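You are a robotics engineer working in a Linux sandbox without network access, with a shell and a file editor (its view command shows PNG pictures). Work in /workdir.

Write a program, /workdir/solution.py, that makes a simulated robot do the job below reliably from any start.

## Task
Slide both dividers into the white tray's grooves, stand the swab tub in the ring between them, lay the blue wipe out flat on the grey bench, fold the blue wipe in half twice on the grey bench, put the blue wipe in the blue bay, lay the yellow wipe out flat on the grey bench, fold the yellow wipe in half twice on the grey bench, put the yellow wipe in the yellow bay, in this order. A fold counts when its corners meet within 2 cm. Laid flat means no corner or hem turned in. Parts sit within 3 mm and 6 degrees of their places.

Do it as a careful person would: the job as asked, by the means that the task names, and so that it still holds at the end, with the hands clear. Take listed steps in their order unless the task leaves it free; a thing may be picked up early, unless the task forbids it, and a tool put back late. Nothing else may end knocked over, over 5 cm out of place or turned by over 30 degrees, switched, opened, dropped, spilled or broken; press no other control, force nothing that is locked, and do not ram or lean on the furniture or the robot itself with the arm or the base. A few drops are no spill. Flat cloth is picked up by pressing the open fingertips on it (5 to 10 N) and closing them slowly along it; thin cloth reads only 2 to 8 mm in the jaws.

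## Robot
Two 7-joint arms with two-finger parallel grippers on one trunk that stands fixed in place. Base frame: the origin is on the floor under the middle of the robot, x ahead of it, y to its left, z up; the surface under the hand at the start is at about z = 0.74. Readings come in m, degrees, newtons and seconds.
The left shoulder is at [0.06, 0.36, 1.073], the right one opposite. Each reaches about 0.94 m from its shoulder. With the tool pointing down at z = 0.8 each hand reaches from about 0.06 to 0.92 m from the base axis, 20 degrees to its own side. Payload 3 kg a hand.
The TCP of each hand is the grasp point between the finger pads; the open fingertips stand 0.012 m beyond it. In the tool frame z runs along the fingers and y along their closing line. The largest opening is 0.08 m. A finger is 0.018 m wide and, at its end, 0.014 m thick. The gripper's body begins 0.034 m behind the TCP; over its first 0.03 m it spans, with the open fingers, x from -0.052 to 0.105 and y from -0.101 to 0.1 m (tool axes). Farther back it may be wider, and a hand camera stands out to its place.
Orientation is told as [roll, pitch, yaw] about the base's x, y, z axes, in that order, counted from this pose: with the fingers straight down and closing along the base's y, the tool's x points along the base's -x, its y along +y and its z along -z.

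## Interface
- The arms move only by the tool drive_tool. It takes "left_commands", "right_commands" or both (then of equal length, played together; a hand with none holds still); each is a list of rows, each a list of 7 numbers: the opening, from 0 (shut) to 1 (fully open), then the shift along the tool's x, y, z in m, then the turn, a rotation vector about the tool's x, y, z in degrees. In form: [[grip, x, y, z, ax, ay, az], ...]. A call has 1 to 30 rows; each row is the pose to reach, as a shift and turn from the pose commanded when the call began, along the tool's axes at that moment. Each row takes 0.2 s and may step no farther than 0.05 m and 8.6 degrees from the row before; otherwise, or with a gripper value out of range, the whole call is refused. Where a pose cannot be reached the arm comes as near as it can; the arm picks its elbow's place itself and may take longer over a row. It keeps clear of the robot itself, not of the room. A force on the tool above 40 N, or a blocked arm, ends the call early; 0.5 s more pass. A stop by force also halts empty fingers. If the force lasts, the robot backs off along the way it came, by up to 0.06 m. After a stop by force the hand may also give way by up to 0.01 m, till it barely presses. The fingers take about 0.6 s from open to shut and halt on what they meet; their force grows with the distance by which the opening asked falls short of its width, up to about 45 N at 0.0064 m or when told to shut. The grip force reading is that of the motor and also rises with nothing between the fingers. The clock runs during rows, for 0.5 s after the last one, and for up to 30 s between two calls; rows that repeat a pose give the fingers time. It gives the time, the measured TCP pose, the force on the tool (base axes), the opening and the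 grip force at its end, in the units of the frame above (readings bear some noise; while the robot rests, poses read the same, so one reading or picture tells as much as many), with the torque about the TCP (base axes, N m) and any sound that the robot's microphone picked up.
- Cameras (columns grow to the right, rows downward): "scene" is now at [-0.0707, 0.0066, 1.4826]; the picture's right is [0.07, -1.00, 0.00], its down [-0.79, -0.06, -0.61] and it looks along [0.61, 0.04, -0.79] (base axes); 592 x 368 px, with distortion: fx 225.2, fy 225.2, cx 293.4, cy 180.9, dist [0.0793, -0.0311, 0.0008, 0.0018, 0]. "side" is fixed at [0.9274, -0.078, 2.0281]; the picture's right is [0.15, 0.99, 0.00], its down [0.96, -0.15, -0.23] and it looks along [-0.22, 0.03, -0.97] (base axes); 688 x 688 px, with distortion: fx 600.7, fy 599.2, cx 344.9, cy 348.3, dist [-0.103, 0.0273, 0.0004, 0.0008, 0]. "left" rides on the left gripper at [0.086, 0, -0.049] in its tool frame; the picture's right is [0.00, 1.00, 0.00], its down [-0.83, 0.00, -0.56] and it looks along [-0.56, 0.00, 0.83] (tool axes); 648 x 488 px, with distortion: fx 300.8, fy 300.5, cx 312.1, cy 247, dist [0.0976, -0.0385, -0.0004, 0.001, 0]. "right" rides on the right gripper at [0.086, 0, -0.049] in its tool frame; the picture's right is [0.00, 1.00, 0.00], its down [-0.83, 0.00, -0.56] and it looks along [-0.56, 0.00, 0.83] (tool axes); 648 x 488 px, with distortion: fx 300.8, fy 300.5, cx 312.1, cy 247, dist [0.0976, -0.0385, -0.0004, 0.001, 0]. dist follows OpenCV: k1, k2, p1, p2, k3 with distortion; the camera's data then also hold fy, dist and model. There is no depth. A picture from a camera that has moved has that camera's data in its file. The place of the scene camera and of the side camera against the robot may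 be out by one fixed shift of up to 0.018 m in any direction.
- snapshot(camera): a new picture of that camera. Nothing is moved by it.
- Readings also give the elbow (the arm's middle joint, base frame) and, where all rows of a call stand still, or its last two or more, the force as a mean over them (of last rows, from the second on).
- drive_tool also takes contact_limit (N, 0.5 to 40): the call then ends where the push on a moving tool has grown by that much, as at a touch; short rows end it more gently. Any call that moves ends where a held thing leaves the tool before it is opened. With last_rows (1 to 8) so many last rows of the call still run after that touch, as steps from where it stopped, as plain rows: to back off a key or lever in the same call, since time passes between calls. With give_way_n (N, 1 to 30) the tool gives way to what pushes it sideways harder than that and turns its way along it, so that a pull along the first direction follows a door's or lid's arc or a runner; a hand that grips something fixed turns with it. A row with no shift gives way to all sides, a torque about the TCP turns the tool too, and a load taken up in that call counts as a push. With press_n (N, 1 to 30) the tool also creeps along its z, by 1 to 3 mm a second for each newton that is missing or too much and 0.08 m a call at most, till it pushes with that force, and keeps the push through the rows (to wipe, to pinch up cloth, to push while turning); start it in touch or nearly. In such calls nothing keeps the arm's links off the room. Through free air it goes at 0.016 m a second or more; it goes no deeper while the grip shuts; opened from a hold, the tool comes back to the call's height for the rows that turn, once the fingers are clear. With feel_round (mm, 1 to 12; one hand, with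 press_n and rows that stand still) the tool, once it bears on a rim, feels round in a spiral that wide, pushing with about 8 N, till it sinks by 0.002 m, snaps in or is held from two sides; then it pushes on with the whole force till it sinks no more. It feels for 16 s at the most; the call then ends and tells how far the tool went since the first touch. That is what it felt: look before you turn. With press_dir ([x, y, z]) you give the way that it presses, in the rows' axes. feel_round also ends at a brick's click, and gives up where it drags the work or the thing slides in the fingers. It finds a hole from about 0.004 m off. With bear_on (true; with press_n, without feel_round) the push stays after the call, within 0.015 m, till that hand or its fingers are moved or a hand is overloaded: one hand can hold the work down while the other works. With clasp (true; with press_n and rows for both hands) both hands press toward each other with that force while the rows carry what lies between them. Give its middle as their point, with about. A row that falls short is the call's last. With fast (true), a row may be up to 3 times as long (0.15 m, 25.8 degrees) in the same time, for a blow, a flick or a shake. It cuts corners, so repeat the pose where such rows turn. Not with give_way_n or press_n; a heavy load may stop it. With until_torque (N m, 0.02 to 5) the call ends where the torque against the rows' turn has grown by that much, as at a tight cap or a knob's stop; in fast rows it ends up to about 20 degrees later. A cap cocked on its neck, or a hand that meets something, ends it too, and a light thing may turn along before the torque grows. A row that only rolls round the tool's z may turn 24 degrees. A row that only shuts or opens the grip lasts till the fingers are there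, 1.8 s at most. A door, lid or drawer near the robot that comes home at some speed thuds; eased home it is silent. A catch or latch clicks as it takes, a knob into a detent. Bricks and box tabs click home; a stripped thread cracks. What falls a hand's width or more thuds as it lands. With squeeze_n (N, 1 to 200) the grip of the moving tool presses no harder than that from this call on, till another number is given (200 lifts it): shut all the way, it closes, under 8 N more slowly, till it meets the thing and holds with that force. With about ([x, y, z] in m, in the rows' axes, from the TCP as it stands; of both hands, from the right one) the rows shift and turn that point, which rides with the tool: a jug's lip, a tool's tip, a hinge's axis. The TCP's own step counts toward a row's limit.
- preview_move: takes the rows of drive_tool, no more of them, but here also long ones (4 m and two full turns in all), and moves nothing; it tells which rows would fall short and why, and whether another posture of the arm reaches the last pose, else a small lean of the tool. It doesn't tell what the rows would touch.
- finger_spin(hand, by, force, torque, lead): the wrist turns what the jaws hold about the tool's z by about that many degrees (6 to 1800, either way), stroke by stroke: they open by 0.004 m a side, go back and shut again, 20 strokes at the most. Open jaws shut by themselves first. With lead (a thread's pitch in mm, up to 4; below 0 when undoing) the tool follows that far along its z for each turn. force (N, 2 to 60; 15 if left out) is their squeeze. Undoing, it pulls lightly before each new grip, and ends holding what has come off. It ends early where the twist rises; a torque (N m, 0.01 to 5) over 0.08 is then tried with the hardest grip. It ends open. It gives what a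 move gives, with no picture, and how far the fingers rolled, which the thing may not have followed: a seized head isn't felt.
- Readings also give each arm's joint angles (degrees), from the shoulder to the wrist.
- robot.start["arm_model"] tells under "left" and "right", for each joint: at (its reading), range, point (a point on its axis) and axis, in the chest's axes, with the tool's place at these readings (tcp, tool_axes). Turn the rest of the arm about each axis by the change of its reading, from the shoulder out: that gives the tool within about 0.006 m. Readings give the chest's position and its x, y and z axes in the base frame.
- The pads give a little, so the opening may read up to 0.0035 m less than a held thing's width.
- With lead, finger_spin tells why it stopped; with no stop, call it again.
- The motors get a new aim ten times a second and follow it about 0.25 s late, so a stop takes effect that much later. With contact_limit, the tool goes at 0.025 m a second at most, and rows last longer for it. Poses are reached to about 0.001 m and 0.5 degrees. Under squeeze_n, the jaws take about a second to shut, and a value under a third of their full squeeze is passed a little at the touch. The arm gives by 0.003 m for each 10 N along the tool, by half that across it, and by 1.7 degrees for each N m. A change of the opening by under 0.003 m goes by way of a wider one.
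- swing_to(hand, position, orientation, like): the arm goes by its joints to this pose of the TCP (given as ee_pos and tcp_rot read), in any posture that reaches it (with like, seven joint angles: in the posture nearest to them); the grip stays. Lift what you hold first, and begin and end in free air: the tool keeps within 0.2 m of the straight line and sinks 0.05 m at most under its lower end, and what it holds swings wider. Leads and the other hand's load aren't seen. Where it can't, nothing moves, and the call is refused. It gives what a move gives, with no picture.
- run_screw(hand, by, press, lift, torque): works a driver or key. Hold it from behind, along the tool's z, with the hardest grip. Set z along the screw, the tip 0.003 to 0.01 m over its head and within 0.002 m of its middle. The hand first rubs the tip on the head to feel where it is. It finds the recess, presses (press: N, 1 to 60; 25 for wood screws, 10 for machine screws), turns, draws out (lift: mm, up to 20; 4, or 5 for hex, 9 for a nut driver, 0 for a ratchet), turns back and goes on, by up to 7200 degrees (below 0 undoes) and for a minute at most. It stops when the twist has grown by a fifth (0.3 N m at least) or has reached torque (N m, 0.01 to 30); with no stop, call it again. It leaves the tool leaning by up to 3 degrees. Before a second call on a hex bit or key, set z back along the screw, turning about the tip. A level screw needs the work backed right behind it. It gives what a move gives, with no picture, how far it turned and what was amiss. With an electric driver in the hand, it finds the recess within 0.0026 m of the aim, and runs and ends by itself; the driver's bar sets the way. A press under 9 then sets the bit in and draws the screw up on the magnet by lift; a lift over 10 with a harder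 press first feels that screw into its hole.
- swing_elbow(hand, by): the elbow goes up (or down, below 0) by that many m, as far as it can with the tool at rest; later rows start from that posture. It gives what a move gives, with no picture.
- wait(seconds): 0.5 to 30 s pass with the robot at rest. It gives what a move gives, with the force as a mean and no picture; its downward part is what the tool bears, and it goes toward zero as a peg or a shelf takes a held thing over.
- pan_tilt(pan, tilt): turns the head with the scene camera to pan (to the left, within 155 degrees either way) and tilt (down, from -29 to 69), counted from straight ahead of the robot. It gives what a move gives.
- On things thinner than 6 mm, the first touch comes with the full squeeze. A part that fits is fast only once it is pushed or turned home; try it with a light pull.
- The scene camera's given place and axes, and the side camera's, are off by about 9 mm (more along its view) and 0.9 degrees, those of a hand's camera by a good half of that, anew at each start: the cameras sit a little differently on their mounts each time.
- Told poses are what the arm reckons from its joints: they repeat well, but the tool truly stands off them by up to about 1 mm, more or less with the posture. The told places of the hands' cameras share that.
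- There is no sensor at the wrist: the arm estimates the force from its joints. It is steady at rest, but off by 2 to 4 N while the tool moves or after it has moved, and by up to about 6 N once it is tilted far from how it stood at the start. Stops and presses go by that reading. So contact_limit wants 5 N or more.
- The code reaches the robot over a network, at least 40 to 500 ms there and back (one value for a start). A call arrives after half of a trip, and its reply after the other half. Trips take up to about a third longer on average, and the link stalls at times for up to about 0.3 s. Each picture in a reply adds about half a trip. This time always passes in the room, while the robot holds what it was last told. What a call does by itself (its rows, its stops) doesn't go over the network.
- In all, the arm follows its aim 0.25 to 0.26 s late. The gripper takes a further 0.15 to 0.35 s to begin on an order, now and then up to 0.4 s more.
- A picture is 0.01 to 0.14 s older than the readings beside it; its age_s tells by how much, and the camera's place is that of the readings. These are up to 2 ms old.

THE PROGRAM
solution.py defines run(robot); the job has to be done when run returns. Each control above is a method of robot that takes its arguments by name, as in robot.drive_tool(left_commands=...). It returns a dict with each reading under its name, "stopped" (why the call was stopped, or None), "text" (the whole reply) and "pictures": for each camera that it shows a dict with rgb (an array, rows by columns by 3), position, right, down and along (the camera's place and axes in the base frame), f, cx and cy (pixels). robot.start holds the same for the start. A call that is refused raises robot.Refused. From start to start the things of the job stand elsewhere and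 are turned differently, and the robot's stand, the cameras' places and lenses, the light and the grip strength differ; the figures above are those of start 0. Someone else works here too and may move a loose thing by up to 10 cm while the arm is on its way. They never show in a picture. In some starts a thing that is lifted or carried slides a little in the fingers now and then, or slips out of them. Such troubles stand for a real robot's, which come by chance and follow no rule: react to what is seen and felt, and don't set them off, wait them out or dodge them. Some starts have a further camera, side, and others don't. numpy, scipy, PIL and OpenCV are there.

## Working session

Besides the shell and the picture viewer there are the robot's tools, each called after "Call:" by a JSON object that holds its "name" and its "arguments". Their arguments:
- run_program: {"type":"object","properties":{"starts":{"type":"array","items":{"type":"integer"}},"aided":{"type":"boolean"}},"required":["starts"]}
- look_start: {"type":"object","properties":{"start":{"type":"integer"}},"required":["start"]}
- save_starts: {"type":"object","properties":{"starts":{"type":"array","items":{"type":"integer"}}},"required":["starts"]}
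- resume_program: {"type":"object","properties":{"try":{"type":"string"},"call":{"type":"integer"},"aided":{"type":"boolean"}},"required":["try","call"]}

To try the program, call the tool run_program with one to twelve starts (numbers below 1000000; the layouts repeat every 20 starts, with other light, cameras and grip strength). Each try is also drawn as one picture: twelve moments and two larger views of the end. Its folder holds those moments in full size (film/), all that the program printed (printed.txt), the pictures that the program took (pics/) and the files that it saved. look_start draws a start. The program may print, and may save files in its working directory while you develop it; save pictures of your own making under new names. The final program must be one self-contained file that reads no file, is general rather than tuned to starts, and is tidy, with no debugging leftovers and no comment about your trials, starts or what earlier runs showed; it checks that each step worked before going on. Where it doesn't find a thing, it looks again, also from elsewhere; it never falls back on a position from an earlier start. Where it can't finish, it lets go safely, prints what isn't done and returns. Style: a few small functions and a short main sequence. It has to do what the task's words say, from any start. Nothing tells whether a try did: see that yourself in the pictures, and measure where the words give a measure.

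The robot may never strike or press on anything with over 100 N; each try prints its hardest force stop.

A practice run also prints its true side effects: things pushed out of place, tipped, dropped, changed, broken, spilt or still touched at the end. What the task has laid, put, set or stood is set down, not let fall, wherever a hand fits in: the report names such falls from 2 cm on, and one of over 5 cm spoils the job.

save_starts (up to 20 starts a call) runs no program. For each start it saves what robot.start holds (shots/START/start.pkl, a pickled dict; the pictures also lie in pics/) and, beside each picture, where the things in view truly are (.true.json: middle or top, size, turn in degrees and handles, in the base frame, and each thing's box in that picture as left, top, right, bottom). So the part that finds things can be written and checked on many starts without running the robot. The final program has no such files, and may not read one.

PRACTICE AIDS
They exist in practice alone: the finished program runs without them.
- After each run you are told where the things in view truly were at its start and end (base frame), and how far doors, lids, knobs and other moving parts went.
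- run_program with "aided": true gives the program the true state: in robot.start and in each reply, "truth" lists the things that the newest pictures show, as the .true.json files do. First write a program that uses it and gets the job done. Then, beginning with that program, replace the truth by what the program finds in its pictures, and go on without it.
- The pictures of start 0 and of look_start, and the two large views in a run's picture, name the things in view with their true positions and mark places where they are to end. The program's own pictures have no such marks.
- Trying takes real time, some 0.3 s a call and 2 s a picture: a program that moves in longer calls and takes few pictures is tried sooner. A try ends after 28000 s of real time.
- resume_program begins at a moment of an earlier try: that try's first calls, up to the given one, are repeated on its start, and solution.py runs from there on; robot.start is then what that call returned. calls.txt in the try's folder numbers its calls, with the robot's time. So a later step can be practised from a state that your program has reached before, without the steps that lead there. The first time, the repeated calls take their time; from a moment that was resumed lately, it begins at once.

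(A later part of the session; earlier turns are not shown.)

```bash
cd /workdir && ls && cat mk.sh && cat src/a_core.py
```

```text
__pycache__
dev
mk.sh
pics
runs
seen.sh
sh.sh
shots
solution.py
src
start0
v
#!/bin/bash
cd /workdir; cat src/[a-y]_*.py dev/harness.py $(for f in "$@"; do echo dev/$f; done) > solution.py; python3 -m py_compile solution.py; date
"""Stocks a cleaning-kit tray: two dividers, a swab tub and two folded wipes."""
from collections import namedtuple
from itertools import combinations, permutations, product

import cv2
import numpy as np
from scipy.ndimage import gaussian_filter1d, minimum_filter1d
from scipy.optimize import least_squares
from scipy.spatial import ConvexHull
from scipy.spatial.transform import Rotation

HANDS = ("left", "right")
SIDE = {"left": 1, "right": -1}
SHOULDER = {hand: np.array([0.06, 0.36 * SIDE[hand], 1.073]) for hand in HANDS}
UP = np.array([0.0, 0.0, 1.0])
BENCH = 0.74            # height of the bench top
FINGERTIP = 0.012       # fingertips beyond the TCP
OPEN = 0.08             # largest opening of a hand


class Failed(Exception):
    """A step that could not be done."""


# ---------------------------------------------------------------- geometry

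def unit(v):
    return np.asarray(v, float) / (np.linalg.norm(v, axis=-1, keepdims=True) + 1e-12)


def gap(a, b):
    return np.linalg.norm(np.asarray(a)[..., :2] - np.asarray(b)[..., :2], axis=-1)


def heading(v):
    return np.degrees(np.arctan2(v[1], v[0]))


def way(angle):
    return np.array([np.cos(np.radians(angle)), np.sin(np.radians(angle)), 0.0])


def wrap(angle, period=360):
    return (angle + period / 2) % period - period / 2


def at_height(p, z):
    return np.array([p[0], p[1], z], float)


def frame(position, yaw=0.0, pitch=0.0, roll=0.0):
    pose = np.eye(4)
    pose[:3, :3] = Rotation.from_euler("xyz", [roll, pitch, yaw], degrees=True).as_matrix()
    pose[:3, 3] = position
    return pose


FINGERS_DOWN = np.diag([-1.0, 1.0, -1.0, 1.0])


def tool(position, yaw=0.0, pitch=0.0, roll=0.0):
    """A pose of the TCP; with no angles its fingers point down and close along y."""
    return frame(position, yaw, pitch, roll) @ FINGERS_DOWN


def shifted(pose, by):
    return frame(by) @ pose


def nudged(pose, by):
    """The pose shifted and turned (rotation vector) in its own axes."""
    change = frame(by[:3])
    change[:3, :3] = Rotation.from_rotvec(by[3:]).as_matrix()
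    return pose @ change


def placed(pose, points):
    return np.asarray(points, float) @ pose[:3, :3].T + pose[:3, 3]


def box(xs, ys, zs):
    return np.array(list(product(xs, ys, zs)), float)


def disc(radius, z=0.0, count=32):
    turn = np.linspace(0, 2 * np.pi, count, endpoint=False)
    return np.c_[radius * np.cos(turn), radius * np.sin(turn), np.full(count, z)]


# ---------------------------------------------------------------- pictures

CONTRAST = {"blue": (-1, 0, 1), "yellow": (0.5, 0.5, -1), "red": (1, -1, 0), "green": (-0.5, 1, -0.5)}


class View:
    """A picture with its camera; fix is the error of the camera's told pose."""

    def __init__(self, picture, fix):
        self.lens = np.array([[picture["f"], 0, picture["cx"]],
                              [0, picture.get("fy", picture["f"]), picture["cy"]], [0, 0, 1.0]])
        self.dist = np.asarray(picture.get("dist", np.zeros(5)), float)
        self.told = frame(picture["position"])
        axes = np.array([picture["right"], picture["down"], picture["along"]], float).T
        self.told[:3, :3] = Rotation.from_matrix(axes).as_matrix()
        self.pose = nudged(self.told, fix)
        rgb = np.asarray(picture["rgb"], np.float32) + 8
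        ratios = (rgb / rgb[..., 1:2])[::4, ::4].reshape(-1, 3)
        greys = ratios[np.ptp(ratios, axis=1) < 0.25]
        self.rgb = rgb / np.median(greys if len(greys) else ratios, axis=0)

    def rays(self, pixels):
        flat = cv2.undistortPointsIter(np.asarray(pixels, float).reshape(-1, 1, 2), self.lens,
                                       self.dist, None, None, (3, 30, 1e-6))[:, 0]
        return np.c_[flat, np.ones(len(flat))]

    def on_plane(self, pixels, z):
        eye, ways = self.pose[:3, 3], self.rays(pixels) @ self.pose[:3, :3].T
        return eye + ways * ((z - eye[2]) / np.minimum(ways[:, 2:], -0.05))

    def pixels(self, points):
        seen = placed(np.linalg.inv(self.pose), points)
        x, y = np.moveaxis(seen[..., :2] / np.maximum(seen[..., 2:], 1e-3), -1, 0)
        k1, k2, p1, p2, k3 = self.dist
        r = np.minimum(x * x + y * y, 2.5)
        bend = 1 + r * (k1 + r * (k2 + r * k3))
        bent = np.stack([x * bend + 2 * p1 * x * y + p2 * (r + 2 * x * x),
                         y * bend + 2 * p2 * x * y + p1 * (r + 2 * y * y)], -1)
        return bent * np.diag(self.lens)[:2] + self.lens[:2, 2]

    def mask(self, colour):
        light = np.log(cv2.GaussianBlur(self.rgb, (0, 0), 0.8))
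        red, blue = light[..., 0] - light[..., 1], light[..., 2] - light[..., 1]
        return {"blue": (blue - red > 0.18) & (blue > 0.02) & (red < -0.04),
                "yellow": (blue < -0.2) & (red > -0.04) & (red < -blue),
                "red": red - np.abs(blue) > 0.22,
                "green": (red < -0.22) & (blue < -0.1)}[colour]

    def cover(self, colour):
        """How much of each pixel the colour fills, from 0 to 1."""
        tint = cv2.GaussianBlur(self.rgb @ np.float32(CONTRAST[colour]) / self.rgb.sum(2), (0, 0), 0.8)
        mask = self.mask(colour)
        full = np.median(tint[mask]) if mask.any() else 1.0
        return np.float32(np.clip(tint / full, 0, 1) * cv2.dilate(np.uint8(mask), np.ones((3, 3))))

    def blobs(self, colour, least=12):
        """The connected patches of a colour as masks, the largest first."""
        _, labels, stats, _ = cv2.connectedComponentsWithStats(self.mask(colour).astype(np.uint8))
        order = 1 + np.argsort(-stats[1:, cv2.CC_STAT_AREA])
        return [labels == k for k in order[:12] if stats[k, cv2.CC_STAT_AREA] >= least]

    def middle(self, blob, z):
        return self.on_plane(np.argwhere(blob).mean(0)[::-1], z)[0]

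    def area(self, blob, z):
        return cv2.contourArea(np.float32(self.on_plane(outline(blob), z)[:, :2]))

    def edge(self, blob, colour):
        """Rays through the outline of a patch, to a fraction of a pixel."""
        rim = outline(blob)
        along = unit(np.roll(rim, -3, 0) - np.roll(rim, 3, 0))
        outward = np.c_[-along[:, 1], along[:, 0]]
        probes = (rim[:, None] + np.linspace(-3, 3, 25)[:, None] * outward[:, None]).astype(np.float32)
        profile = cv2.remap(self.rgb @ np.float32(CONTRAST[colour]), probes, None, cv2.INTER_LINEAR)
        profile -= profile[:, -3:].mean(1, keepdims=True)
        step = np.maximum(profile[:, :3].mean(1), 1e-3)
        offset = np.clip(profile / step[:, None], 0, 1).sum(1) / 4 - 3.125
        keep = (rim > 4).all(1) & (rim < np.array(blob.shape[::-1]) - 5).all(1) & (step > np.median(step) / 2)
        return self.rays(rim + offset[:, None] * outward)[keep][::2]


def outline(mask):
    contours = cv2.findContours(mask.astype(np.uint8), cv2.RETR_EXTERNAL, cv2.CHAIN_APPROX_NONE)[0]
    return max(contours, key=cv2.contourArea)[:, 0].astype(float)


def misfit(camera, rays, solids):
    """By how many pixels each ray passes outside the silhouette of convex solids."""
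    gaps = []
    for solid in solids:
        seen = placed(np.linalg.inv(camera), solid)
        sides = ConvexHull(seen[:, :2] / np.maximum(seen[:, 2:], 0.01), qhull_options="QJ").equations
        gaps.append((rays @ sides.T).max(1))
    return 300 * np.min(gaps, axis=0)


def solve(residuals, spread):
    """Robust fit of parameters expected within spread of zero; gives them and the share that fits."""
    spread = np.asarray(spread, float)
    x = np.ones(len(spread))
    for scale in (8.0, 2.0, 0.7):
        x = least_squares(lambda x: np.r_[residuals((x - 1) * spread), x - 1], x, loss="cauchy",
                          f_scale=scale, diff_step=1e-4, max_nfev=15, ftol=1e-4).x
    return (x - 1) * spread, np.mean(np.abs(residuals((x - 1) * spread)) < 1.5)


# ---------------------------------------------------------------- the robot

class Rig:
    """The robot, moved by poses in the base frame."""

    def __init__(self, robot):
        self.robot = robot
        self.state = robot.start
        self.fix = {camera: np.zeros(6) for camera in HANDS + ("scene",)}
        self.opening = {hand: min(self.width(hand), OPEN) for hand in HANDS}

    def pose(self, hand):
        roll, pitch, yaw = self.state[hand + "_tcp_rot"]
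        return tool(self.state[hand + "_ee_pos"], yaw, pitch, roll)

    def place(self, hand):
        return self.pose(hand)[:3, 3]

    def width(self, hand):
        return self.state[hand + "_gripper_width"]

    def force(self, hand):
        return np.array(self.state[hand + "_force"])

    def look(self, camera):
        return View(self.robot.snapshot(camera=camera)["pictures"][camera], self.fix[camera])

    def follow(self, *stations, step=0.04, **options):
        """Leads the hands through stations, each a pose for every hand; gives why it stopped early, if it did."""
        marks = {hand: np.array([coordinates(hand, pose) for pose in [self.pose(hand), *(s[hand] for s in stations)]])
                 for hand in stations[0]}
        legs = np.abs(np.diff(list(marks.values()), axis=1))
        counts = np.maximum(np.linalg.norm(legs[..., :3], axis=2) / step, legs[..., 3:].sum(2) / 8.4)
        ends = np.r_[0, np.cumsum(np.maximum(1, np.ceil(counts.max(0))))]
        rows = {hand: [tool(c[:3], *c[3:]) for c in
                       np.transpose([np.interp(np.arange(ends[-1] + 1), ends, m) for m in marks[hand].T])]
                for hand in marks}
        for first in range(0, int(ends[-1]), 30):
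            commands = {hand + "_commands": [row(self.opening[hand], poses[first], pose)
                                             for pose in poses[first + 1:first + 31]]
                        for hand, poses in rows.items()}
            self.state = self.robot.drive_tool(**commands, **options)
            if self.state["stopped"]:
                break
        return self.state["stopped"]

    def move(self, hand, *poses, **options):
        return self.follow(*({hand: pose} for pose in poses), **options)

    def grip(self, hands, opening, rows=1, **options):
        """Brings the fingers of the hands to an opening, over so many rows."""
        commands = {}
        for hand in hands:
            widths = np.linspace(self.opening[hand], opening, rows + 1)[1:]
            commands[hand + "_commands"] = [row(width, np.eye(4), np.eye(4)) for width in widths]
            self.opening[hand] = opening
        self.state = self.robot.drive_tool(**commands, **options)

    def travel(self, hand, pose, clear=0.15):
        """Goes to a pose by way of a height that is clear of the things on the bench."""
        ends = [self.pose(hand), pose]
        over = [shifted(end, UP * max(0.0, BENCH + clear - end[2, 3])) for end in ends]
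        stopped = self.move(hand, *over, pose)
        return not stopped and np.linalg.norm(self.place(hand) - pose[:3, 3]) < 0.006


def coordinates(hand, pose):
    """Position, yaw, pitch and roll of a tool pose, the yaw within the wrist's range."""
    roll, pitch, yaw = Rotation.from_matrix((pose @ FINGERS_DOWN)[:3, :3]).as_euler("xyz", degrees=True)
    middle = -55 * SIDE[hand]
    return np.r_[pose[:3, 3], middle + wrap(yaw - middle), pitch, roll]


def row(opening, start, pose):
    change = np.linalg.inv(start) @ pose
    turn = Rotation.from_matrix(change[:3, :3]).as_rotvec(degrees=True)
    return np.r_[np.clip(opening / OPEN, 0, 1), change[:3, 3], turn].tolist()


def viewpoint(target, distance, yaw, pitch):
    """The tool pose whose camera looks at the target from that far."""
    pose = tool(target, yaw, pitch)
    return pose @ frame(-np.array([0.086, 0, -0.049]) - distance * np.array([-0.563, 0, 0.826]))


def stretch(hand, pose):
    """Distance from the shoulder to the wrist; the arm is straight at 0.72."""
    axis = pose[:3, 2]
    arm = pose[:3, 3] - 0.207 * axis - SHOULDER[hand]
    return np.linalg.norm(arm - 0.088 * unit(arm - (arm @ axis) * axis))


def reaching(hand, position, yaw, rise=0.1):
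    """The most upright tool pose at a position from which the hand can still rise."""
    for lean in range(0, 55, 5):
        pose = tool(position, yaw, -lean)
        if max(stretch(hand, pose), stretch(hand, shifted(pose, rise * UP))) < 0.69 + lean / 2000:
            break
    return pose


def overlook(hand, target, distance):
    """The steepest pose in reach that shows the target in the part of the picture that the fingers leave free."""
    for pitch in range(20, -35, -5):
        pose = tool(target, heading(target - SHOULDER[hand]), pitch)
        pose = pose @ frame(-np.array([0.086, 0, -0.049]) - distance * np.array([-0.375, 0, 0.927]))
        if stretch(hand, pose) < 0.68:
            break
    return pose
```

```bash
cd /workdir && cat src/c_see.py src/d_cloth.py
```

```text
# ---------------------------------------------------------------- seeing a wipe

WIPE = 0.245        # side of a wipe
CELL = 0.001        # grain of the map of the bench


class Shape:
    """The silhouette of a wipe on the bench, around a place, as far as the views show it."""

    def __init__(self, views, colour, around, hidden=None, z=BENCH + 0.003, reach=0.26):
        self.origin = at_height(np.asarray(around) - reach, z)
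        cells = self.points(np.moveaxis(np.indices([int(2 * reach / CELL)] * 2)[::-1], 0, -1))
        cover, self.seen = np.ones(cells.shape[:2], np.float32), np.zeros(cells.shape[:2], bool)
        for view in views:
            pixels = np.float32(view.pixels(cells))
            free = ((pixels > 2) & (pixels < np.array(view.rgb.shape[1::-1]) * [1, 0.65] - 3)).all(2)
            coloured = cv2.remap(view.cover(colour), pixels, None, cv2.INTER_LINEAR)
            cover[free] = np.minimum(cover, coloured)[free]
            self.seen |= free
        if hidden:
            self.seen &= ~hidden(cells)
        _, labels, stats, _ = cv2.connectedComponentsWithStats(np.uint8(cover * self.seen > 0.5))
        sizes = np.r_[0, stats[1:, cv2.CC_STAT_AREA]]
        if sizes.max() < 300:
            raise Failed(f"the {colour} wipe is not where it was")
        rim = outline(labels == sizes.argmax())
        self.mask = cv2.fillPoly(np.zeros(labels.shape, np.uint8), [np.int32(rim)], 1)
        self.share = self.mask.sum() * (CELL / WIPE) ** 2
        self.middle = self.points(np.argwhere(self.mask).mean(0)[::-1])
        rim = gaussian_filter1d(rim[::-1], 1.2, axis=0, mode="wrap")
        run = np.r_[0, np.cumsum(gap(rim, np.roll(rim, -1, 0)))]
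        rim = np.transpose([np.interp(np.arange(run[-1]), run, np.r_[c, c[0]]) for c in rim.T])
        inner = cv2.erode(np.uint8(self.seen), np.ones((7, 7)), borderValue=0)
        self.real = inner[tuple(np.int32(rim.round()).T[::-1])] > 0
        self.rim = self.points(rim)

    def points(self, cells):
        return self.origin + CELL * np.insert(np.asarray(cells, float), 2, 0, axis=-1)

    def core(self):
        """The place deepest within the silhouette."""
        depth = cv2.GaussianBlur(cv2.distanceTransform(self.mask, cv2.DIST_L2, 5), (0, 0), 8)
        return self.points(np.unravel_index(depth.argmax(), depth.shape)[::-1])

    def quad(self):
        """The corners, anticlockwise, of the four straight sides that fit the outline best."""
        rim = self.rim[self.real, :2]
        turn = cv2.minAreaRect(np.float32(rim))[2]
        outward = np.array([way(turn + 90 * k)[:2] for k in range(4)])
        reach = rim @ outward.T
        nearest = (reach - np.percentile(reach, 95, axis=0)).argmax(1)
        lines = []
        for k in range(4):
            side = rim[nearest == k] if (nearest == k).sum() > 5 else rim
            u, v, x, y = cv2.fitLine(np.float32(side / CELL), cv2.DIST_HUBER, 0, 0.01, 0.001)[:, 0]
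            lines.append([v, -u, (u * y - v * x) * CELL])
        meets = np.cross(lines, np.roll(lines, -1, 0))
        return np.c_[meets[:, :2] / (meets[:, 2:] + 1e-9), np.full(4, BENCH)]

    def corners(self):
        """The points of the outline, anticlockwise, each with how unlike a corner of the hem it is."""
        ahead, behind = (unit(np.roll(self.rim, by, 0) - self.rim) for by in (-10, 10))
        angles = (heading(behind.T) - heading(ahead.T)) % 360
        found = []
        for k in np.flatnonzero((angles < 135) & (angles == minimum_filter1d(angles, 25, mode="wrap"))):
            if not self.real.take(range(k - 8, k + 9), mode="wrap").all():
                continue
            sides = [self.rim.take(k + sign * np.arange(4, 28), axis=0, mode="wrap") for sign in (1, -1)]
            ways = [unit(side[-6:].mean(0) - side[:6].mean(0)) for side in sides]
            bows = [np.ptp((np.r_[side, [self.rim[k]]]) @ np.cross(UP, w)) for side, w in zip(sides, ways)]
            angle = (heading(ways[1]) - heading(ways[0])) % 360
            flaw = abs(angle - 85) / 15 + abs(angles[k] - 90) / 15 + sum(bows) / 0.002
            found.append(Corner(self.rim[k], way(heading(ways[0]) + angle / 2), flaw, k * CELL, len(self.rim) * CELL))
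        return found


Corner = namedtuple("Corner", "tip inward flaw along round")


# ---------------------------------------------------------------- handling a wipe

TOUCH = BENCH + FINGERTIP + 0.002       # height of the TCP with the fingertips on a wipe
WORK = np.array([0.43, 0.03, BENCH])    # where both arms work freely side by side
ASIDE = {"left": tool((0.52, 0.33, 0.85), -30), "right": tool((0.46, -0.36, 0.82), 10)}


def raised(poses, height):
    """The poses with the fingertips that high over a wipe."""
    return {hand: shifted(pose, (TOUCH + height - pose[2, 3]) * UP) for hand, pose in poses.items()}


def abreast(middle, half, facing, height=0.0, lean=0.0, toe=(90, 90)):
    """Both hands back to back, each half from the middle and turned in by its toe."""
    return {hand: tool(at_height(middle, TOUCH + height) + SIDE[hand] * half * way(facing + 90),
                       facing - SIDE[hand] * turn, -lean) for hand, turn in zip(HANDS, toe)}


def carry(rig, *stations, step=0.025):
    """Follows the stations, and goes on where a jolt or a slip stops a move."""
    for station in stations:
        if all(rig.follow(station, step=step) for _ in range(3)):
            raise Failed("an arm is blocked")


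def approach(rig, poses, opening, height=0.055):
    """Brings the hands over the poses, keeping low where they come near the trunk."""
    rig.opening.update(dict.fromkeys(poses, opening))
    over = raised(poses, height)
    halfway = {}
    for hand, pose in over.items():
        start, end = coordinates(hand, rig.pose(hand)), coordinates(hand, pose)
        middle = (start + end) / 2
        halfway[hand] = tool(middle[:3] - abs(start[2] - end[2]) / 4 * UP, *middle[3:])
    rig.follow(halfway, over)
    return all(gap(rig.place(hand), pose[:3, 3]) < 0.006 for hand, pose in over.items())


def press(rig, poses, force=8.0):
    """Sets the fingertips on the wipe with about that force."""
    rig.follow(raised(poses, 0.018))
    idle = {hand: rig.force(hand)[2] for hand in poses}
    rig.follow(raised(poses, -0.0015), step=0.005)
    rig.follow({hand: shifted(rig.pose(hand), 0.0003 * (rig.force(hand)[2] - idle[hand] - force) * UP) for hand in poses})


def lift_off(rig, hands, height=0.05):
    carry(rig, raised({hand: rig.pose(hand) for hand in hands}, height))


def survey(rig, colour, tray, place):
    """Looks down on the wipe with the left hand's camera, the right hand aside."""
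    if gap(rig.place("right"), ASIDE["right"][:3, 3]) > 0.02:
        approach(rig, {"right": ASIDE["right"]}, rig.opening["right"], 0.066)
    for _ in range(3):
        pose = overlook("left", at_height(place, BENCH), 0.41 if place[0] < 0.55 else 0.32)
        approach(rig, {"left": pose}, OPEN, pose[2, 3] - TOUCH)
        shape = Shape([rig.look("left")], colour, place, lambda points: in_tray(tray, points))
        if shape.real.all() or gap(shape.middle, place) < 0.02:
            break
        place = shape.middle
    mark("survey", shape)  # DEV
    return shape


def slide(rig, grab, goal, turn, opening):
    """Presses on the wipe with the left hand, and slides and turns it on the bench."""
    yaw = (heading(grab - SHOULDER["left"]) + heading(goal - SHOULDER["left"]) - turn) / 2
    poses = {"left": tool(grab, yaw)}
    approach(rig, poses, opening)
    press(rig, poses, 6)
    z = rig.place("left")[2]
    carry(rig, {"left": tool(at_height(goal, z), yaw + turn)}, step=0.02)
    lift_off(rig, poses)
    mark("slide", round(turn), round(gap(grab, goal), 2))  # DEV


def pinch(rig, poses, opening, force=8.0):
    """Pinches up the wipe under each hand; gives how thick each hold reads."""
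    press(rig, poses, force)
    rig.grip(poses, 0.0, 4)
    if rig.state["stopped"]:
        rig.grip(poses, 0.0)
    return np.array([rig.width(hand) for hand in poses])


def let_go(rig, hands, opening):
    """Opens the fingers along the wipe, which smooths out the pinch."""
    rig.grip(hands, opening, 2)
    if rig.state["stopped"]:
        rig.grip(hands, opening)


def tow(rig, corner):
    """Lifts the wipe by one corner and trails it onto the work place."""
    grab = corner.tip + 0.022 * corner.inward
    ahead = heading(grab - SHOULDER["left"])
    yaw = ahead + wrap(heading(corner.inward) - ahead, 180)
    poses = {"left": tool(grab, yaw)}
    approach(rig, poses, 0.04)
    widths = pinch(rig, poses, 0.04)
    if widths[0] > 0.001:
        trail = V["trail"]
        yaw = -45 + wrap(trail + V["side"] + 45, 180)
        carry(rig, *(raised({"left": tool(WORK + along * way(trail), yaw)}, height)
                     for along, height in ((0.2, V["hang"]), (-0.1, 0.015), (-0.13, 0.003), (-0.13, -0.001))))
    let_go(rig, poses, 0.05)
    lift_off(rig, poses)
    mark("tow", widths, V["hang"], V["side"])  # DEV


def hem_to_take(corners):
    """The neighbouring corners, left and right, that are best to lift the wipe by."""
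    good = [corner for corner in corners if corner.flaw < 4.4]
    hems = [(left, right) for left, right in zip(good, good[1:] + good[:1])
            if 0.15 < gap(left.tip, right.tip) < 0.26 and (right.along - left.along) % left.round < 0.29]

    def cost(hem):
        left, right = hem
        return left.flaw + right.flaw + abs(wrap(heading(left.tip - right.tip) - 80)) / 60 - 20 * gap(left.tip, right.tip)

    return min(hems, key=cost, default=None)


def spread(rig, left, right):
    """Lifts the wipe by two neighbouring corners and trails it out flat toward the robot."""
    facing = heading(left.tip - right.tip) - 90
    slack = np.interp(gap(left.tip, right.tip), (0.15, 0.24), (0, 45))
    poses, toe = {}, []
    for hand, corner in zip(HANDS, (left, right)):
        across = facing - 90 * SIDE[hand]
        yaw = across + np.clip(wrap(heading(corner.inward) - across), -slack, slack)
        poses[hand] = tool(corner.tip + 0.022 * corner.inward, yaw)
        toe.append(np.clip(45 + SIDE[hand] * wrap(heading(corner.inward) - yaw), 45, 75))
    if not approach(rig, poses, 0.04):
        mark("unreached")  # DEV
        return
    widths = pinch(rig, poses, 0.04)
    half = 0
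    if widths.min() > 0.001:
        carry(rig, abreast(WORK + [0.17, 0, 0], 0.085, 0, 0.256, toe=(70, 70)))
        rig.follow(abreast(WORK + [0.17, 0, 0], 0.104, 0, 0.256, toe=toe), contact_limit=6)
        half = gap(rig.place("left"), rig.place("right")) / 2
        toe = [abs(rig.state[hand + "_tcp_rot"][2]) for hand in HANDS]
        carry(rig, *(abreast(WORK + [x, 0, 0], half, 0, height, toe=toe)
                     for x, height in ((0.03, 0.066), (-0.04, 0.016), (-0.085, 0.003), (-0.085, -0.0015))))
        let_go(rig, HANDS, 0.04)
        rig.follow(abreast(WORK + [-0.105, 0, 0], half + 0.02, 0, 0.001, toe=toe), step=0.005)
    else:
        let_go(rig, HANDS, 0.05)
    lift_off(rig, HANDS, 0.04)
    mark("spread", widths, round(half, 3))  # DEV


def sides_of(quad):
    return gap(quad, np.roll(quad, -1, 0))


def lies_flat(shape):
    quad = shape.quad()
    strays = [abs(cv2.pointPolygonTest(np.float32(quad[:, :2]), tuple(point[:2]), True)) for point in shape.rim[::3]]
    blunt = gap(quad[:, None], shape.rim).min(1)
    print("flat?", round(shape.share, 3), sides_of(quad), max(strays), blunt)  # DEV
    return shape.share > 0.93 and sides_of(quad).min() > WIPE - 0.012 and max(strays) < 0.008 and blunt.max() < 0.008


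def lay_flat(rig, colour, tray, place):
    """Spreads the wipe on the work place; gives its shape there."""
    turns = tries = 0
    for _ in range(24):
        shape = survey(rig, colour, tray, place)
        if lies_flat(shape):
            return shape
        place, corners = WORK, shape.corners()
        hem = hem_to_take(corners)
        if hem and turns < 3 and (tries < 2 or shape.share > 0.75):
            middle, facing = (hem[0].tip + hem[1].tip) / 2, wrap(heading(hem[0].tip - hem[1].tip) - 90)
            if -45 < facing < 20 and 0.3 < middle[0] < 0.7 and -0.03 < middle[1] < 0.13:
                spread(rig, *hem)
                turns, tries = 0, tries + 1
                continue
            if gap(shape.middle, WORK) < 0.15 or abs(facing) < 45:
                goal = placed(frame(WORK - [0.09, 0, 0], -facing), shape.core() - middle)
                slide(rig, shape.core(), goal, -facing, 0.06 if shape.share < 0.6 else OPEN)
                turns += 1
                continue
        tow(rig, min(corners, key=lambda corner: corner.flaw + 8 * gap(corner.tip, WORK)))
        turns = tries = 0
    raise Failed(f"the {colour} wipe could not be laid flat")


def midline(quad, second):
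    """The ends, left and right, of the line to fold along."""
    middles = (quad + np.roll(quad, -1, 0)) / 2
    lines = [sorted(middles[k::2], key=lambda point: -point[1]) for k in (0, 1)]
    return min(lines, key=lambda line: gap(*line) if second else abs(line[0][0] - line[1][0]))


def fold(rig, colour, tray, shape, second):
    """Lifts the wipe by its midline so that the halves hang together, and lays them down."""
    for _ in range(4):
        left, right = midline(shape.quad(), second)
        middle, facing = (left + right) / 2, heading(left - right) - 90
        if -8 < facing < 15 and gap(middle, WORK) < 0.04:
            break
        slide(rig, middle, WORK, 4 - facing, OPEN)
        shape = survey(rig, colour, tray, WORK)
    opening, inset, lean, lead = (V["op"], 0.017, 9, V["lead2"]) if second else (0.04, 0.022, 0, 0.0)
    half = max(gap(left, right) / 2 - inset, 0.046)
    middle = middle + lead * way(facing)
    poses = abreast(middle, half, facing, lean=lean)
    approach(rig, abreast(middle, half + 0.04, facing, lean=lean), opening)
    approach(rig, poses, opening)
    mark("mism", "pre")  # DEV
    widths = pinch(rig, poses, opening, V["F"] if second else 7)
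    mark("mism", "shut", widths)  # DEV
    carry(rig, raised(poses, 0.03), step=0.015)
    mark("mism", "up")  # DEV
    rig.look("left"), rig.look("right")  # DEV
    flap = WIPE / 2 - opening / 2
    carry(rig, raised(poses, flap + 0.03), abreast(WORK + [0.1, 0, 0], half, 0, flap + 0.03, lean))
    mark("mism", "hang")  # DEV
    carry(rig, *(abreast(WORK + [x, 0, 0], half, 0, height, lean) for x, height in ((0.09, flap - 0.003), (0.01, 0.03), (-0.04, 0.006))), step=0.02)
    mark("gaps", "laid")  # DEV
    let_go(rig, HANDS, opening)
    lift_off(rig, HANDS)
    carry(rig, abreast(WORK, half + 0.05, 0, 0.06, lean))
    mark("gaps", "fold")  # DEV
    return survey(rig, colour, tray, WORK)
```

```bash
cd /workdir && cat dev/harness.py dev/x_cyc.py dev/x_drag.py; cat sh.sh seen.sh dev/show.py
```

```text
# ================= development harness =================
import builtins, time, pickle, traceback
_log = None
def print(*a, **k):
    global _log
    if _log is None:
        _log = open("log.txt", "w")
    builtins.print(*a, **k, file=_log); _log.flush()
np.set_printoptions(precision=4, suppress=True, linewidth=200)
VIEWS = []
class Spy:
    def __init__(self, robot):
        self._r = robot; self.start = robot.start; self.Refused = robot.Refused; self.n = 0; self.truth = robot.start.get("truth"); self.last = robot.start
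        self.elbow = [0, 0]
    def __getattr__(self, name):
        f = getattr(self._r, name)
        def call(**kw):
            r = f(**kw); self.n += 1
            if r.get("truth") is not None and name == "snapshot": self.truth = r["truth"]
            if name == "snapshot":
                p = dict(r["pictures"][kw["camera"]]); p.pop("rgb")
                VIEWS.append(dict(n=self.n, cam=kw["camera"], pic=p, truth=r.get("truth"), fix=RIG.fix.get(kw["camera"]) if RIG else None, state={k: v for k, v in self.last.items() if k[:5] in ("left_", "right")}))
                print(f"[{self.n}] snap {kw['camera']} #{len(VIEWS)-1}")
            elif "clock" in r and "left_ee_pos" in r:
                self.last = r
                self.elbow = [max(self.elbow[0], r["left_elbow"][1]), min(self.elbow[1], r["right_elbow"][1])]
                hs = [h for h in HANDS if h + "_commands" in kw or kw.get("hand") == h]
                o = {k: v for k, v in kw.items() if "commands" not in k}
                extra = [l for l in r["text"].split("\n") if not l.startswith(("left_", "right_", "clock", "chest", "head", "left joints", "right joints", "stops so far", "hardest press"))]
                print(f"[{self.n}] t{r['clock']} {name if name != 'drive_tool' else ''}{o or ''}", *[f"{h[0]}:{r[h+'_ee_pos']}{r[h+'_tcp_rot']} F{r[h+'_force']} w{r[h+'_gripper_width']} ey{r[h+'_elbow'][1]:.2f} j{[int(j) for j in r[h+'_joint angles']]}".replace(", ", ",") for h in hs], *[" !! " + e[:150] for e in extra])
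            else:
                print(f"[{self.n}] {name}", r["text"][:300])
            return r
        return call
RIG = None
def true(name, rig=None):
    if RIG.robot.truth is None: return []
    RIG.robot.snapshot(camera="side")
    return [t for t in RIG.robot.truth if t["name"] == name]
def note(*a):
    print(*a); builtins.print(*a)
def run(robot):
    global RIG
    t = time.time()
    spy = Spy(robot)
    RIG = Rig(spy)
    try:
        experiment(RIG)
    except Exception:
        note(traceback.format_exc()[-600:])
    pickle.dump(VIEWS, open("views.pkl", "wb"))
    note("real", round(time.time() - t), "elbows", spy.elbow)

LAYOUTS = np.array([[0.5614, 0.2642, 0.9982], [0.5837, 0.2151, 0.989], [0.4935, 0.2104, 1.0358], [0.5667, 0.2768, 1.0218], [0.5899, 0.2548, 1.057], [0.4728, 0.2177, 1.0291], [0.6048, 0.2848, 1.0611], [0.5467, 0.231, 1.0385], [0.6288, 0.2162, 1.0805], [0.6068, 0.3269, 1.0164], [0.5048, 0.2366, 1.064], [0.5453, 0.2087, 1.0472], [0.5826, 0.2271, 1.0307], [0.6056, 0.2264, 1.017], [0.4628, 0.2471, 1.0186], [0.4563, 0.256, 1.0283], [0.515, 0.2658, 1.0849], [0.5355, 0.2281, 0.9809], [0.5842, 0.266, 1.003], [0.5577, 0.2604, 1.0648]])
def layout(rig):
    return int(np.argmin(np.linalg.norm(LAYOUTS - rig.robot.start["left_ee_pos"], axis=1)))
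def corners_of(colour, tag=""):
    t = true(colour + " wipe")
    if not t: return None, None
    t = t[0]
    C = np.array(t["own_corners"])
    note(tag, "d01,12,23,30,02,13", [int(round(1000 * np.linalg.norm(C[i] - C[j]))) for i, j in ((0, 1), (1, 2), (2, 3), (3, 0), (0, 2), (1, 3))], t["lies_open"], t["top_z"])
    print(t)
    return C, np.array(t["centre"])

V = dict(colour="blue")
EVENTS = open("events.txt", "w") if False else None
def ev(*a):
    global EVENTS
    if EVENTS is None: EVENTS = open("events.txt", "w")
    s = " ".join(str(np.round(1000 * x, 1).tolist()).replace(" ", "") if isinstance(x, np.ndarray) else str(x) for x in a)
    print("EV", s); builtins.print(s, file=EVENTS); EVENTS.flush()
def mm(x):
    return str(np.round(1000 * np.array(x)).astype(int).tolist()).replace(" ", "")
def cloth():
    t = [t for t in (RIG.robot.truth or []) if t["name"] == V["colour"] + " wipe"]
    return t[0] if t else None
def mark(tag, *a):
    rig = RIG
    if tag == "survey":
        t = cloth(); s = [f"  see#{len(VIEWS)-1} t{rig.state['clock']:.0f} share {a[0].share:.2f}", [round(c.flaw, 1) for c in a[0].corners() if c.flaw < 6]]
        if t:
            C = np.array(t["own_corners"]); s += ["true", t["lies_open"], mm([np.linalg.norm(C[i] - C[j]) for i, j in ((0, 1), (1, 2), (2, 3), (3, 0), (0, 2), (1, 3))]), t["top_z"]]
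        return ev(*s)
    if tag in ("mism", "gaps"):
        t = true(V["colour"] + " wipe")
        if not t: return ev(" ", *a)
        C = np.array(t[0]["own_corners"])
        l, r = rig.place("left"), rig.place("right")
        e = unit(at_height(l - r, 0)); d = np.cross(e, UP)
        if a[0] == "pre":
            far = [i for i in range(4) if (C[i] - l) @ d > 0]
            if len(far) != 2: V["pairs"] = []; return ev("odd")
            V["pairs"] = [(i, [j for j in ((i + 1) % 4, (i - 1) % 4) if j not in far][0]) for i in far]
            second = gap(l, r) < 0.15
            V["pairs"].sort(key=(lambda p: p[0] not in V.get("top", ())) if second else (lambda p: -C[p[0]] @ e))
            if not second: V["top"] = far
            V["line"] = ["F2" if second else "F1", "hem%+d" % np.sign((C.mean(0) - (l + r) / 2) @ e) if second else ""]
        if tag == "gaps": out = [((C[i] - C[j]) @ d, (C[i] - C[j]) @ e) for i, j in V["pairs"]]
        elif a[0] == "hang": out = [(C[j, 2] - C[i, 2], (C[i] - C[j]) @ e) for i, j in V["pairs"]]
        else: out = [((C[i] + C[j] - l - r) @ d, (C[i] - C[j]) @ e) for i, j in V["pairs"]]
        V["line"] += [a[0], mm(out), *a[1:]]
        if a[0] == "fold":
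            ev(*V["line"], "WORST", mm(max(np.linalg.norm(C[i] - C[j]) for i, j in (combinations(range(4), 2) if V["line"][0] == "F2" else V["pairs"]))))
        return
    ev(tag, *a)

def both_calibrated(rig):
    tray = find_tray(rig)
    rig.travel("right", tool([0.6, -0.4, 0.92]))
    approach(rig, {"right": ASIDE["right"]}, OPEN, 0.066)
    over = placed(tray, [-0.04, 0.15, 0.2])
    calibrate(rig, "left", tray, [tool(over, -20), tool(over, -85, -10), tool(over, -150)], 0.0005)
    return tray

def experiment(rig):
    rng = np.random.default_rng(int(np.asarray(rig.robot.start["pictures"]["scene"]["rgb"]).sum()))
    tray = both_calibrated(rig)
    place = np.array(true("blue wipe")[0]["centre"])
    k = layout(rig)
    for cycle in range(3):
        if rig.state["clock"] > 520: break
        V.update(trail=25, hang=(0.03, 0.3, 0.3)[(k + cycle) % 3] if cycle == 0 else 0.3, side=(0, 0, 90)[(k + cycle) % 3], op=rng.choice([0.06, 0.08]), F=rng.choice([8, 13]), lead2=0.004)
        ev("CYCLE", {a: float(V[a]) for a in ("hang", "side", "op", "F")})
        shape = lay_flat(rig, "blue", tray, place)
        shape = fold(rig, "blue", tray, shape, False)
        shape = fold(rig, "blue", tray, shape, True)
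        place = WORK

def drag(rig, grab, yaw, opening, *path):
    poses = {"left": tool(grab, yaw)}
    approach(rig, poses, opening, 0.07)
    press(rig, poses, 5)
    z = rig.place("left")[2]
    rig.move("left", *(tool(at_height(goal, z), yaw + turn) for goal, turn in path), step=0.02)
    lift_off(rig, poses, 0.07)

def experiment(rig):
    tray = frame(true("white tray")[0]["centre"] if "centre" in true("white tray")[0] else [0.64, -0.298, 0.744])
    k = [0, 1, 2, 3, 4, 5, 7, 9, 14, 16, 17, 18].index(layout(rig)) % 4
    def state():
        t = true("blue wipe")[0]
        shape = survey(rig, "blue", tray, np.array(t["centre"]))
        return shape, np.array(t["own_corners"])
    def tug(shape, tip, goal=None, by=0.05, turn=0):
        c = min(shape.corners(), key=lambda c: gap(c.tip, tip))
        grab = c.tip + 0.026 * c.inward
        ahead = heading(grab - SHOULDER["left"]) - turn / 2
        yaw = ahead + wrap(heading(c.inward) - ahead, 180)
        drag(rig, grab, yaw, 0.015, (grab + by * unit(c.tip - shape.middle) if goal is None else goal, turn))
    def turn_for(C): return wrap(90 - heading(C[2] - C[3]) + 60) - 60
    shape, C = state()
    if k == 0:
        tug(shape, C[2], [0.36, 0.0, 0], turn=wrap(-130 - heading(C[2] - shape.middle)))
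        shape, C = state()
        tug(shape, C[3], by=0.06)
        shape, C = state()
        tug(shape, C[1], by=0.06)
    elif k == 1:
        tug(shape, C[2], by=0.05)
        shape, C = state()
        tug(shape, C[3], by=0.04)
        shape, C = state()
        t = turn_for(C); g = (shape.core() + (C[2] + C[3]) / 2) / 2
        drag(rig, g, -15 - t / 2, 0.08, (g + [-0.15, -0.05, 0], t * 0.5), ([0.42, 0.06, 0], t))
    elif k == 2:
        t = turn_for(C); g = shape.core()
        drag(rig, g, -t / 2, 0.06, (g, t))
        shape, C = state()
        t = turn_for(C); g = (shape.core() + C[2] + C[3]) / 3
        drag(rig, g, heading(C[2] - C[3]) - 90, 0.08, ([0.42, 0.06, 0], t))
        state()
    else:
        t = turn_for(C); g = shape.core()
        drag(rig, g, 0, 0.06, ([0.43, 0.33, 0], 0))
        shape, C = state()
        t = turn_for(C); g = shape.core()
        drag(rig, g, -20 - t / 2, 0.08, ([0.45, 0.06, 0], t))
        state()
    state()
#!/bin/bash
# sheet of the newest run(s): sh.sh cols width [glob]
cd /workdir; g=${3:-$(ls -d runs/* | tail -1)}
python3 dev/sheet.py $1 $2 $(ls $g/pics/*.png | grep -v "side\|/000_")
grep -h '!!' $g/log.txt | sed 's/^\(\[[0-9]*\]\)[^!]*/\1/' | cut -c1-170 | head -${4:-8}
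#!/bin/bash
# seen.sh run cols width colour max starts...
cd /workdir; r=$1; c=$2; w=$3; col=$4; n=$5; shift 5
python3 dev/show.py $c $w $col $(for s in "$@"; do echo ${r}_$s:$(grep -o "see#[0-9]*" runs/${r}_start$s/events.txt | cut -c5- | sed -n ${n}p | paste -sd,); done)
# show.py cols width colour run:idx,idx ...
__name__='x'
exec(open('/workdir/dev/corn.py').read())
tray=frame([0.64,-0.298,0.744]); ims=[]
for a in sys.argv[4:]:
    r,idx=a.split(':'); n,s=r.split('_'); V=load(f'{n}_start{s}')
    for i in idx.split(','):
        v=V[int(i)]; w=view(v); c=sys.argv[3]
        mid=w.on_plane([312,185],0.743)[0]
        if c=='auto':
            def near(c):
                try: return gap(Shape([w],c,mid,lambda p:in_tray(tray,p)).middle,mid)
                except Failed: return 9
            c=min(('blue','yellow'),key=near)
        t=[t for t in v['truth'] or [] if t['name']==c+' wipe']
        sh=Shape([w],c,mid,lambda p:in_tray(tray,p))
        im=draw(w,sh,t[0]['own_corners'] if t else None); cv2.putText(im,f"{s}#{i}",(2,350),0,0.6,(0,255,255),1); ims.append(im)
sheet(ims,cols=int(sys.argv[1]),w=int(sys.argv[2]))
```

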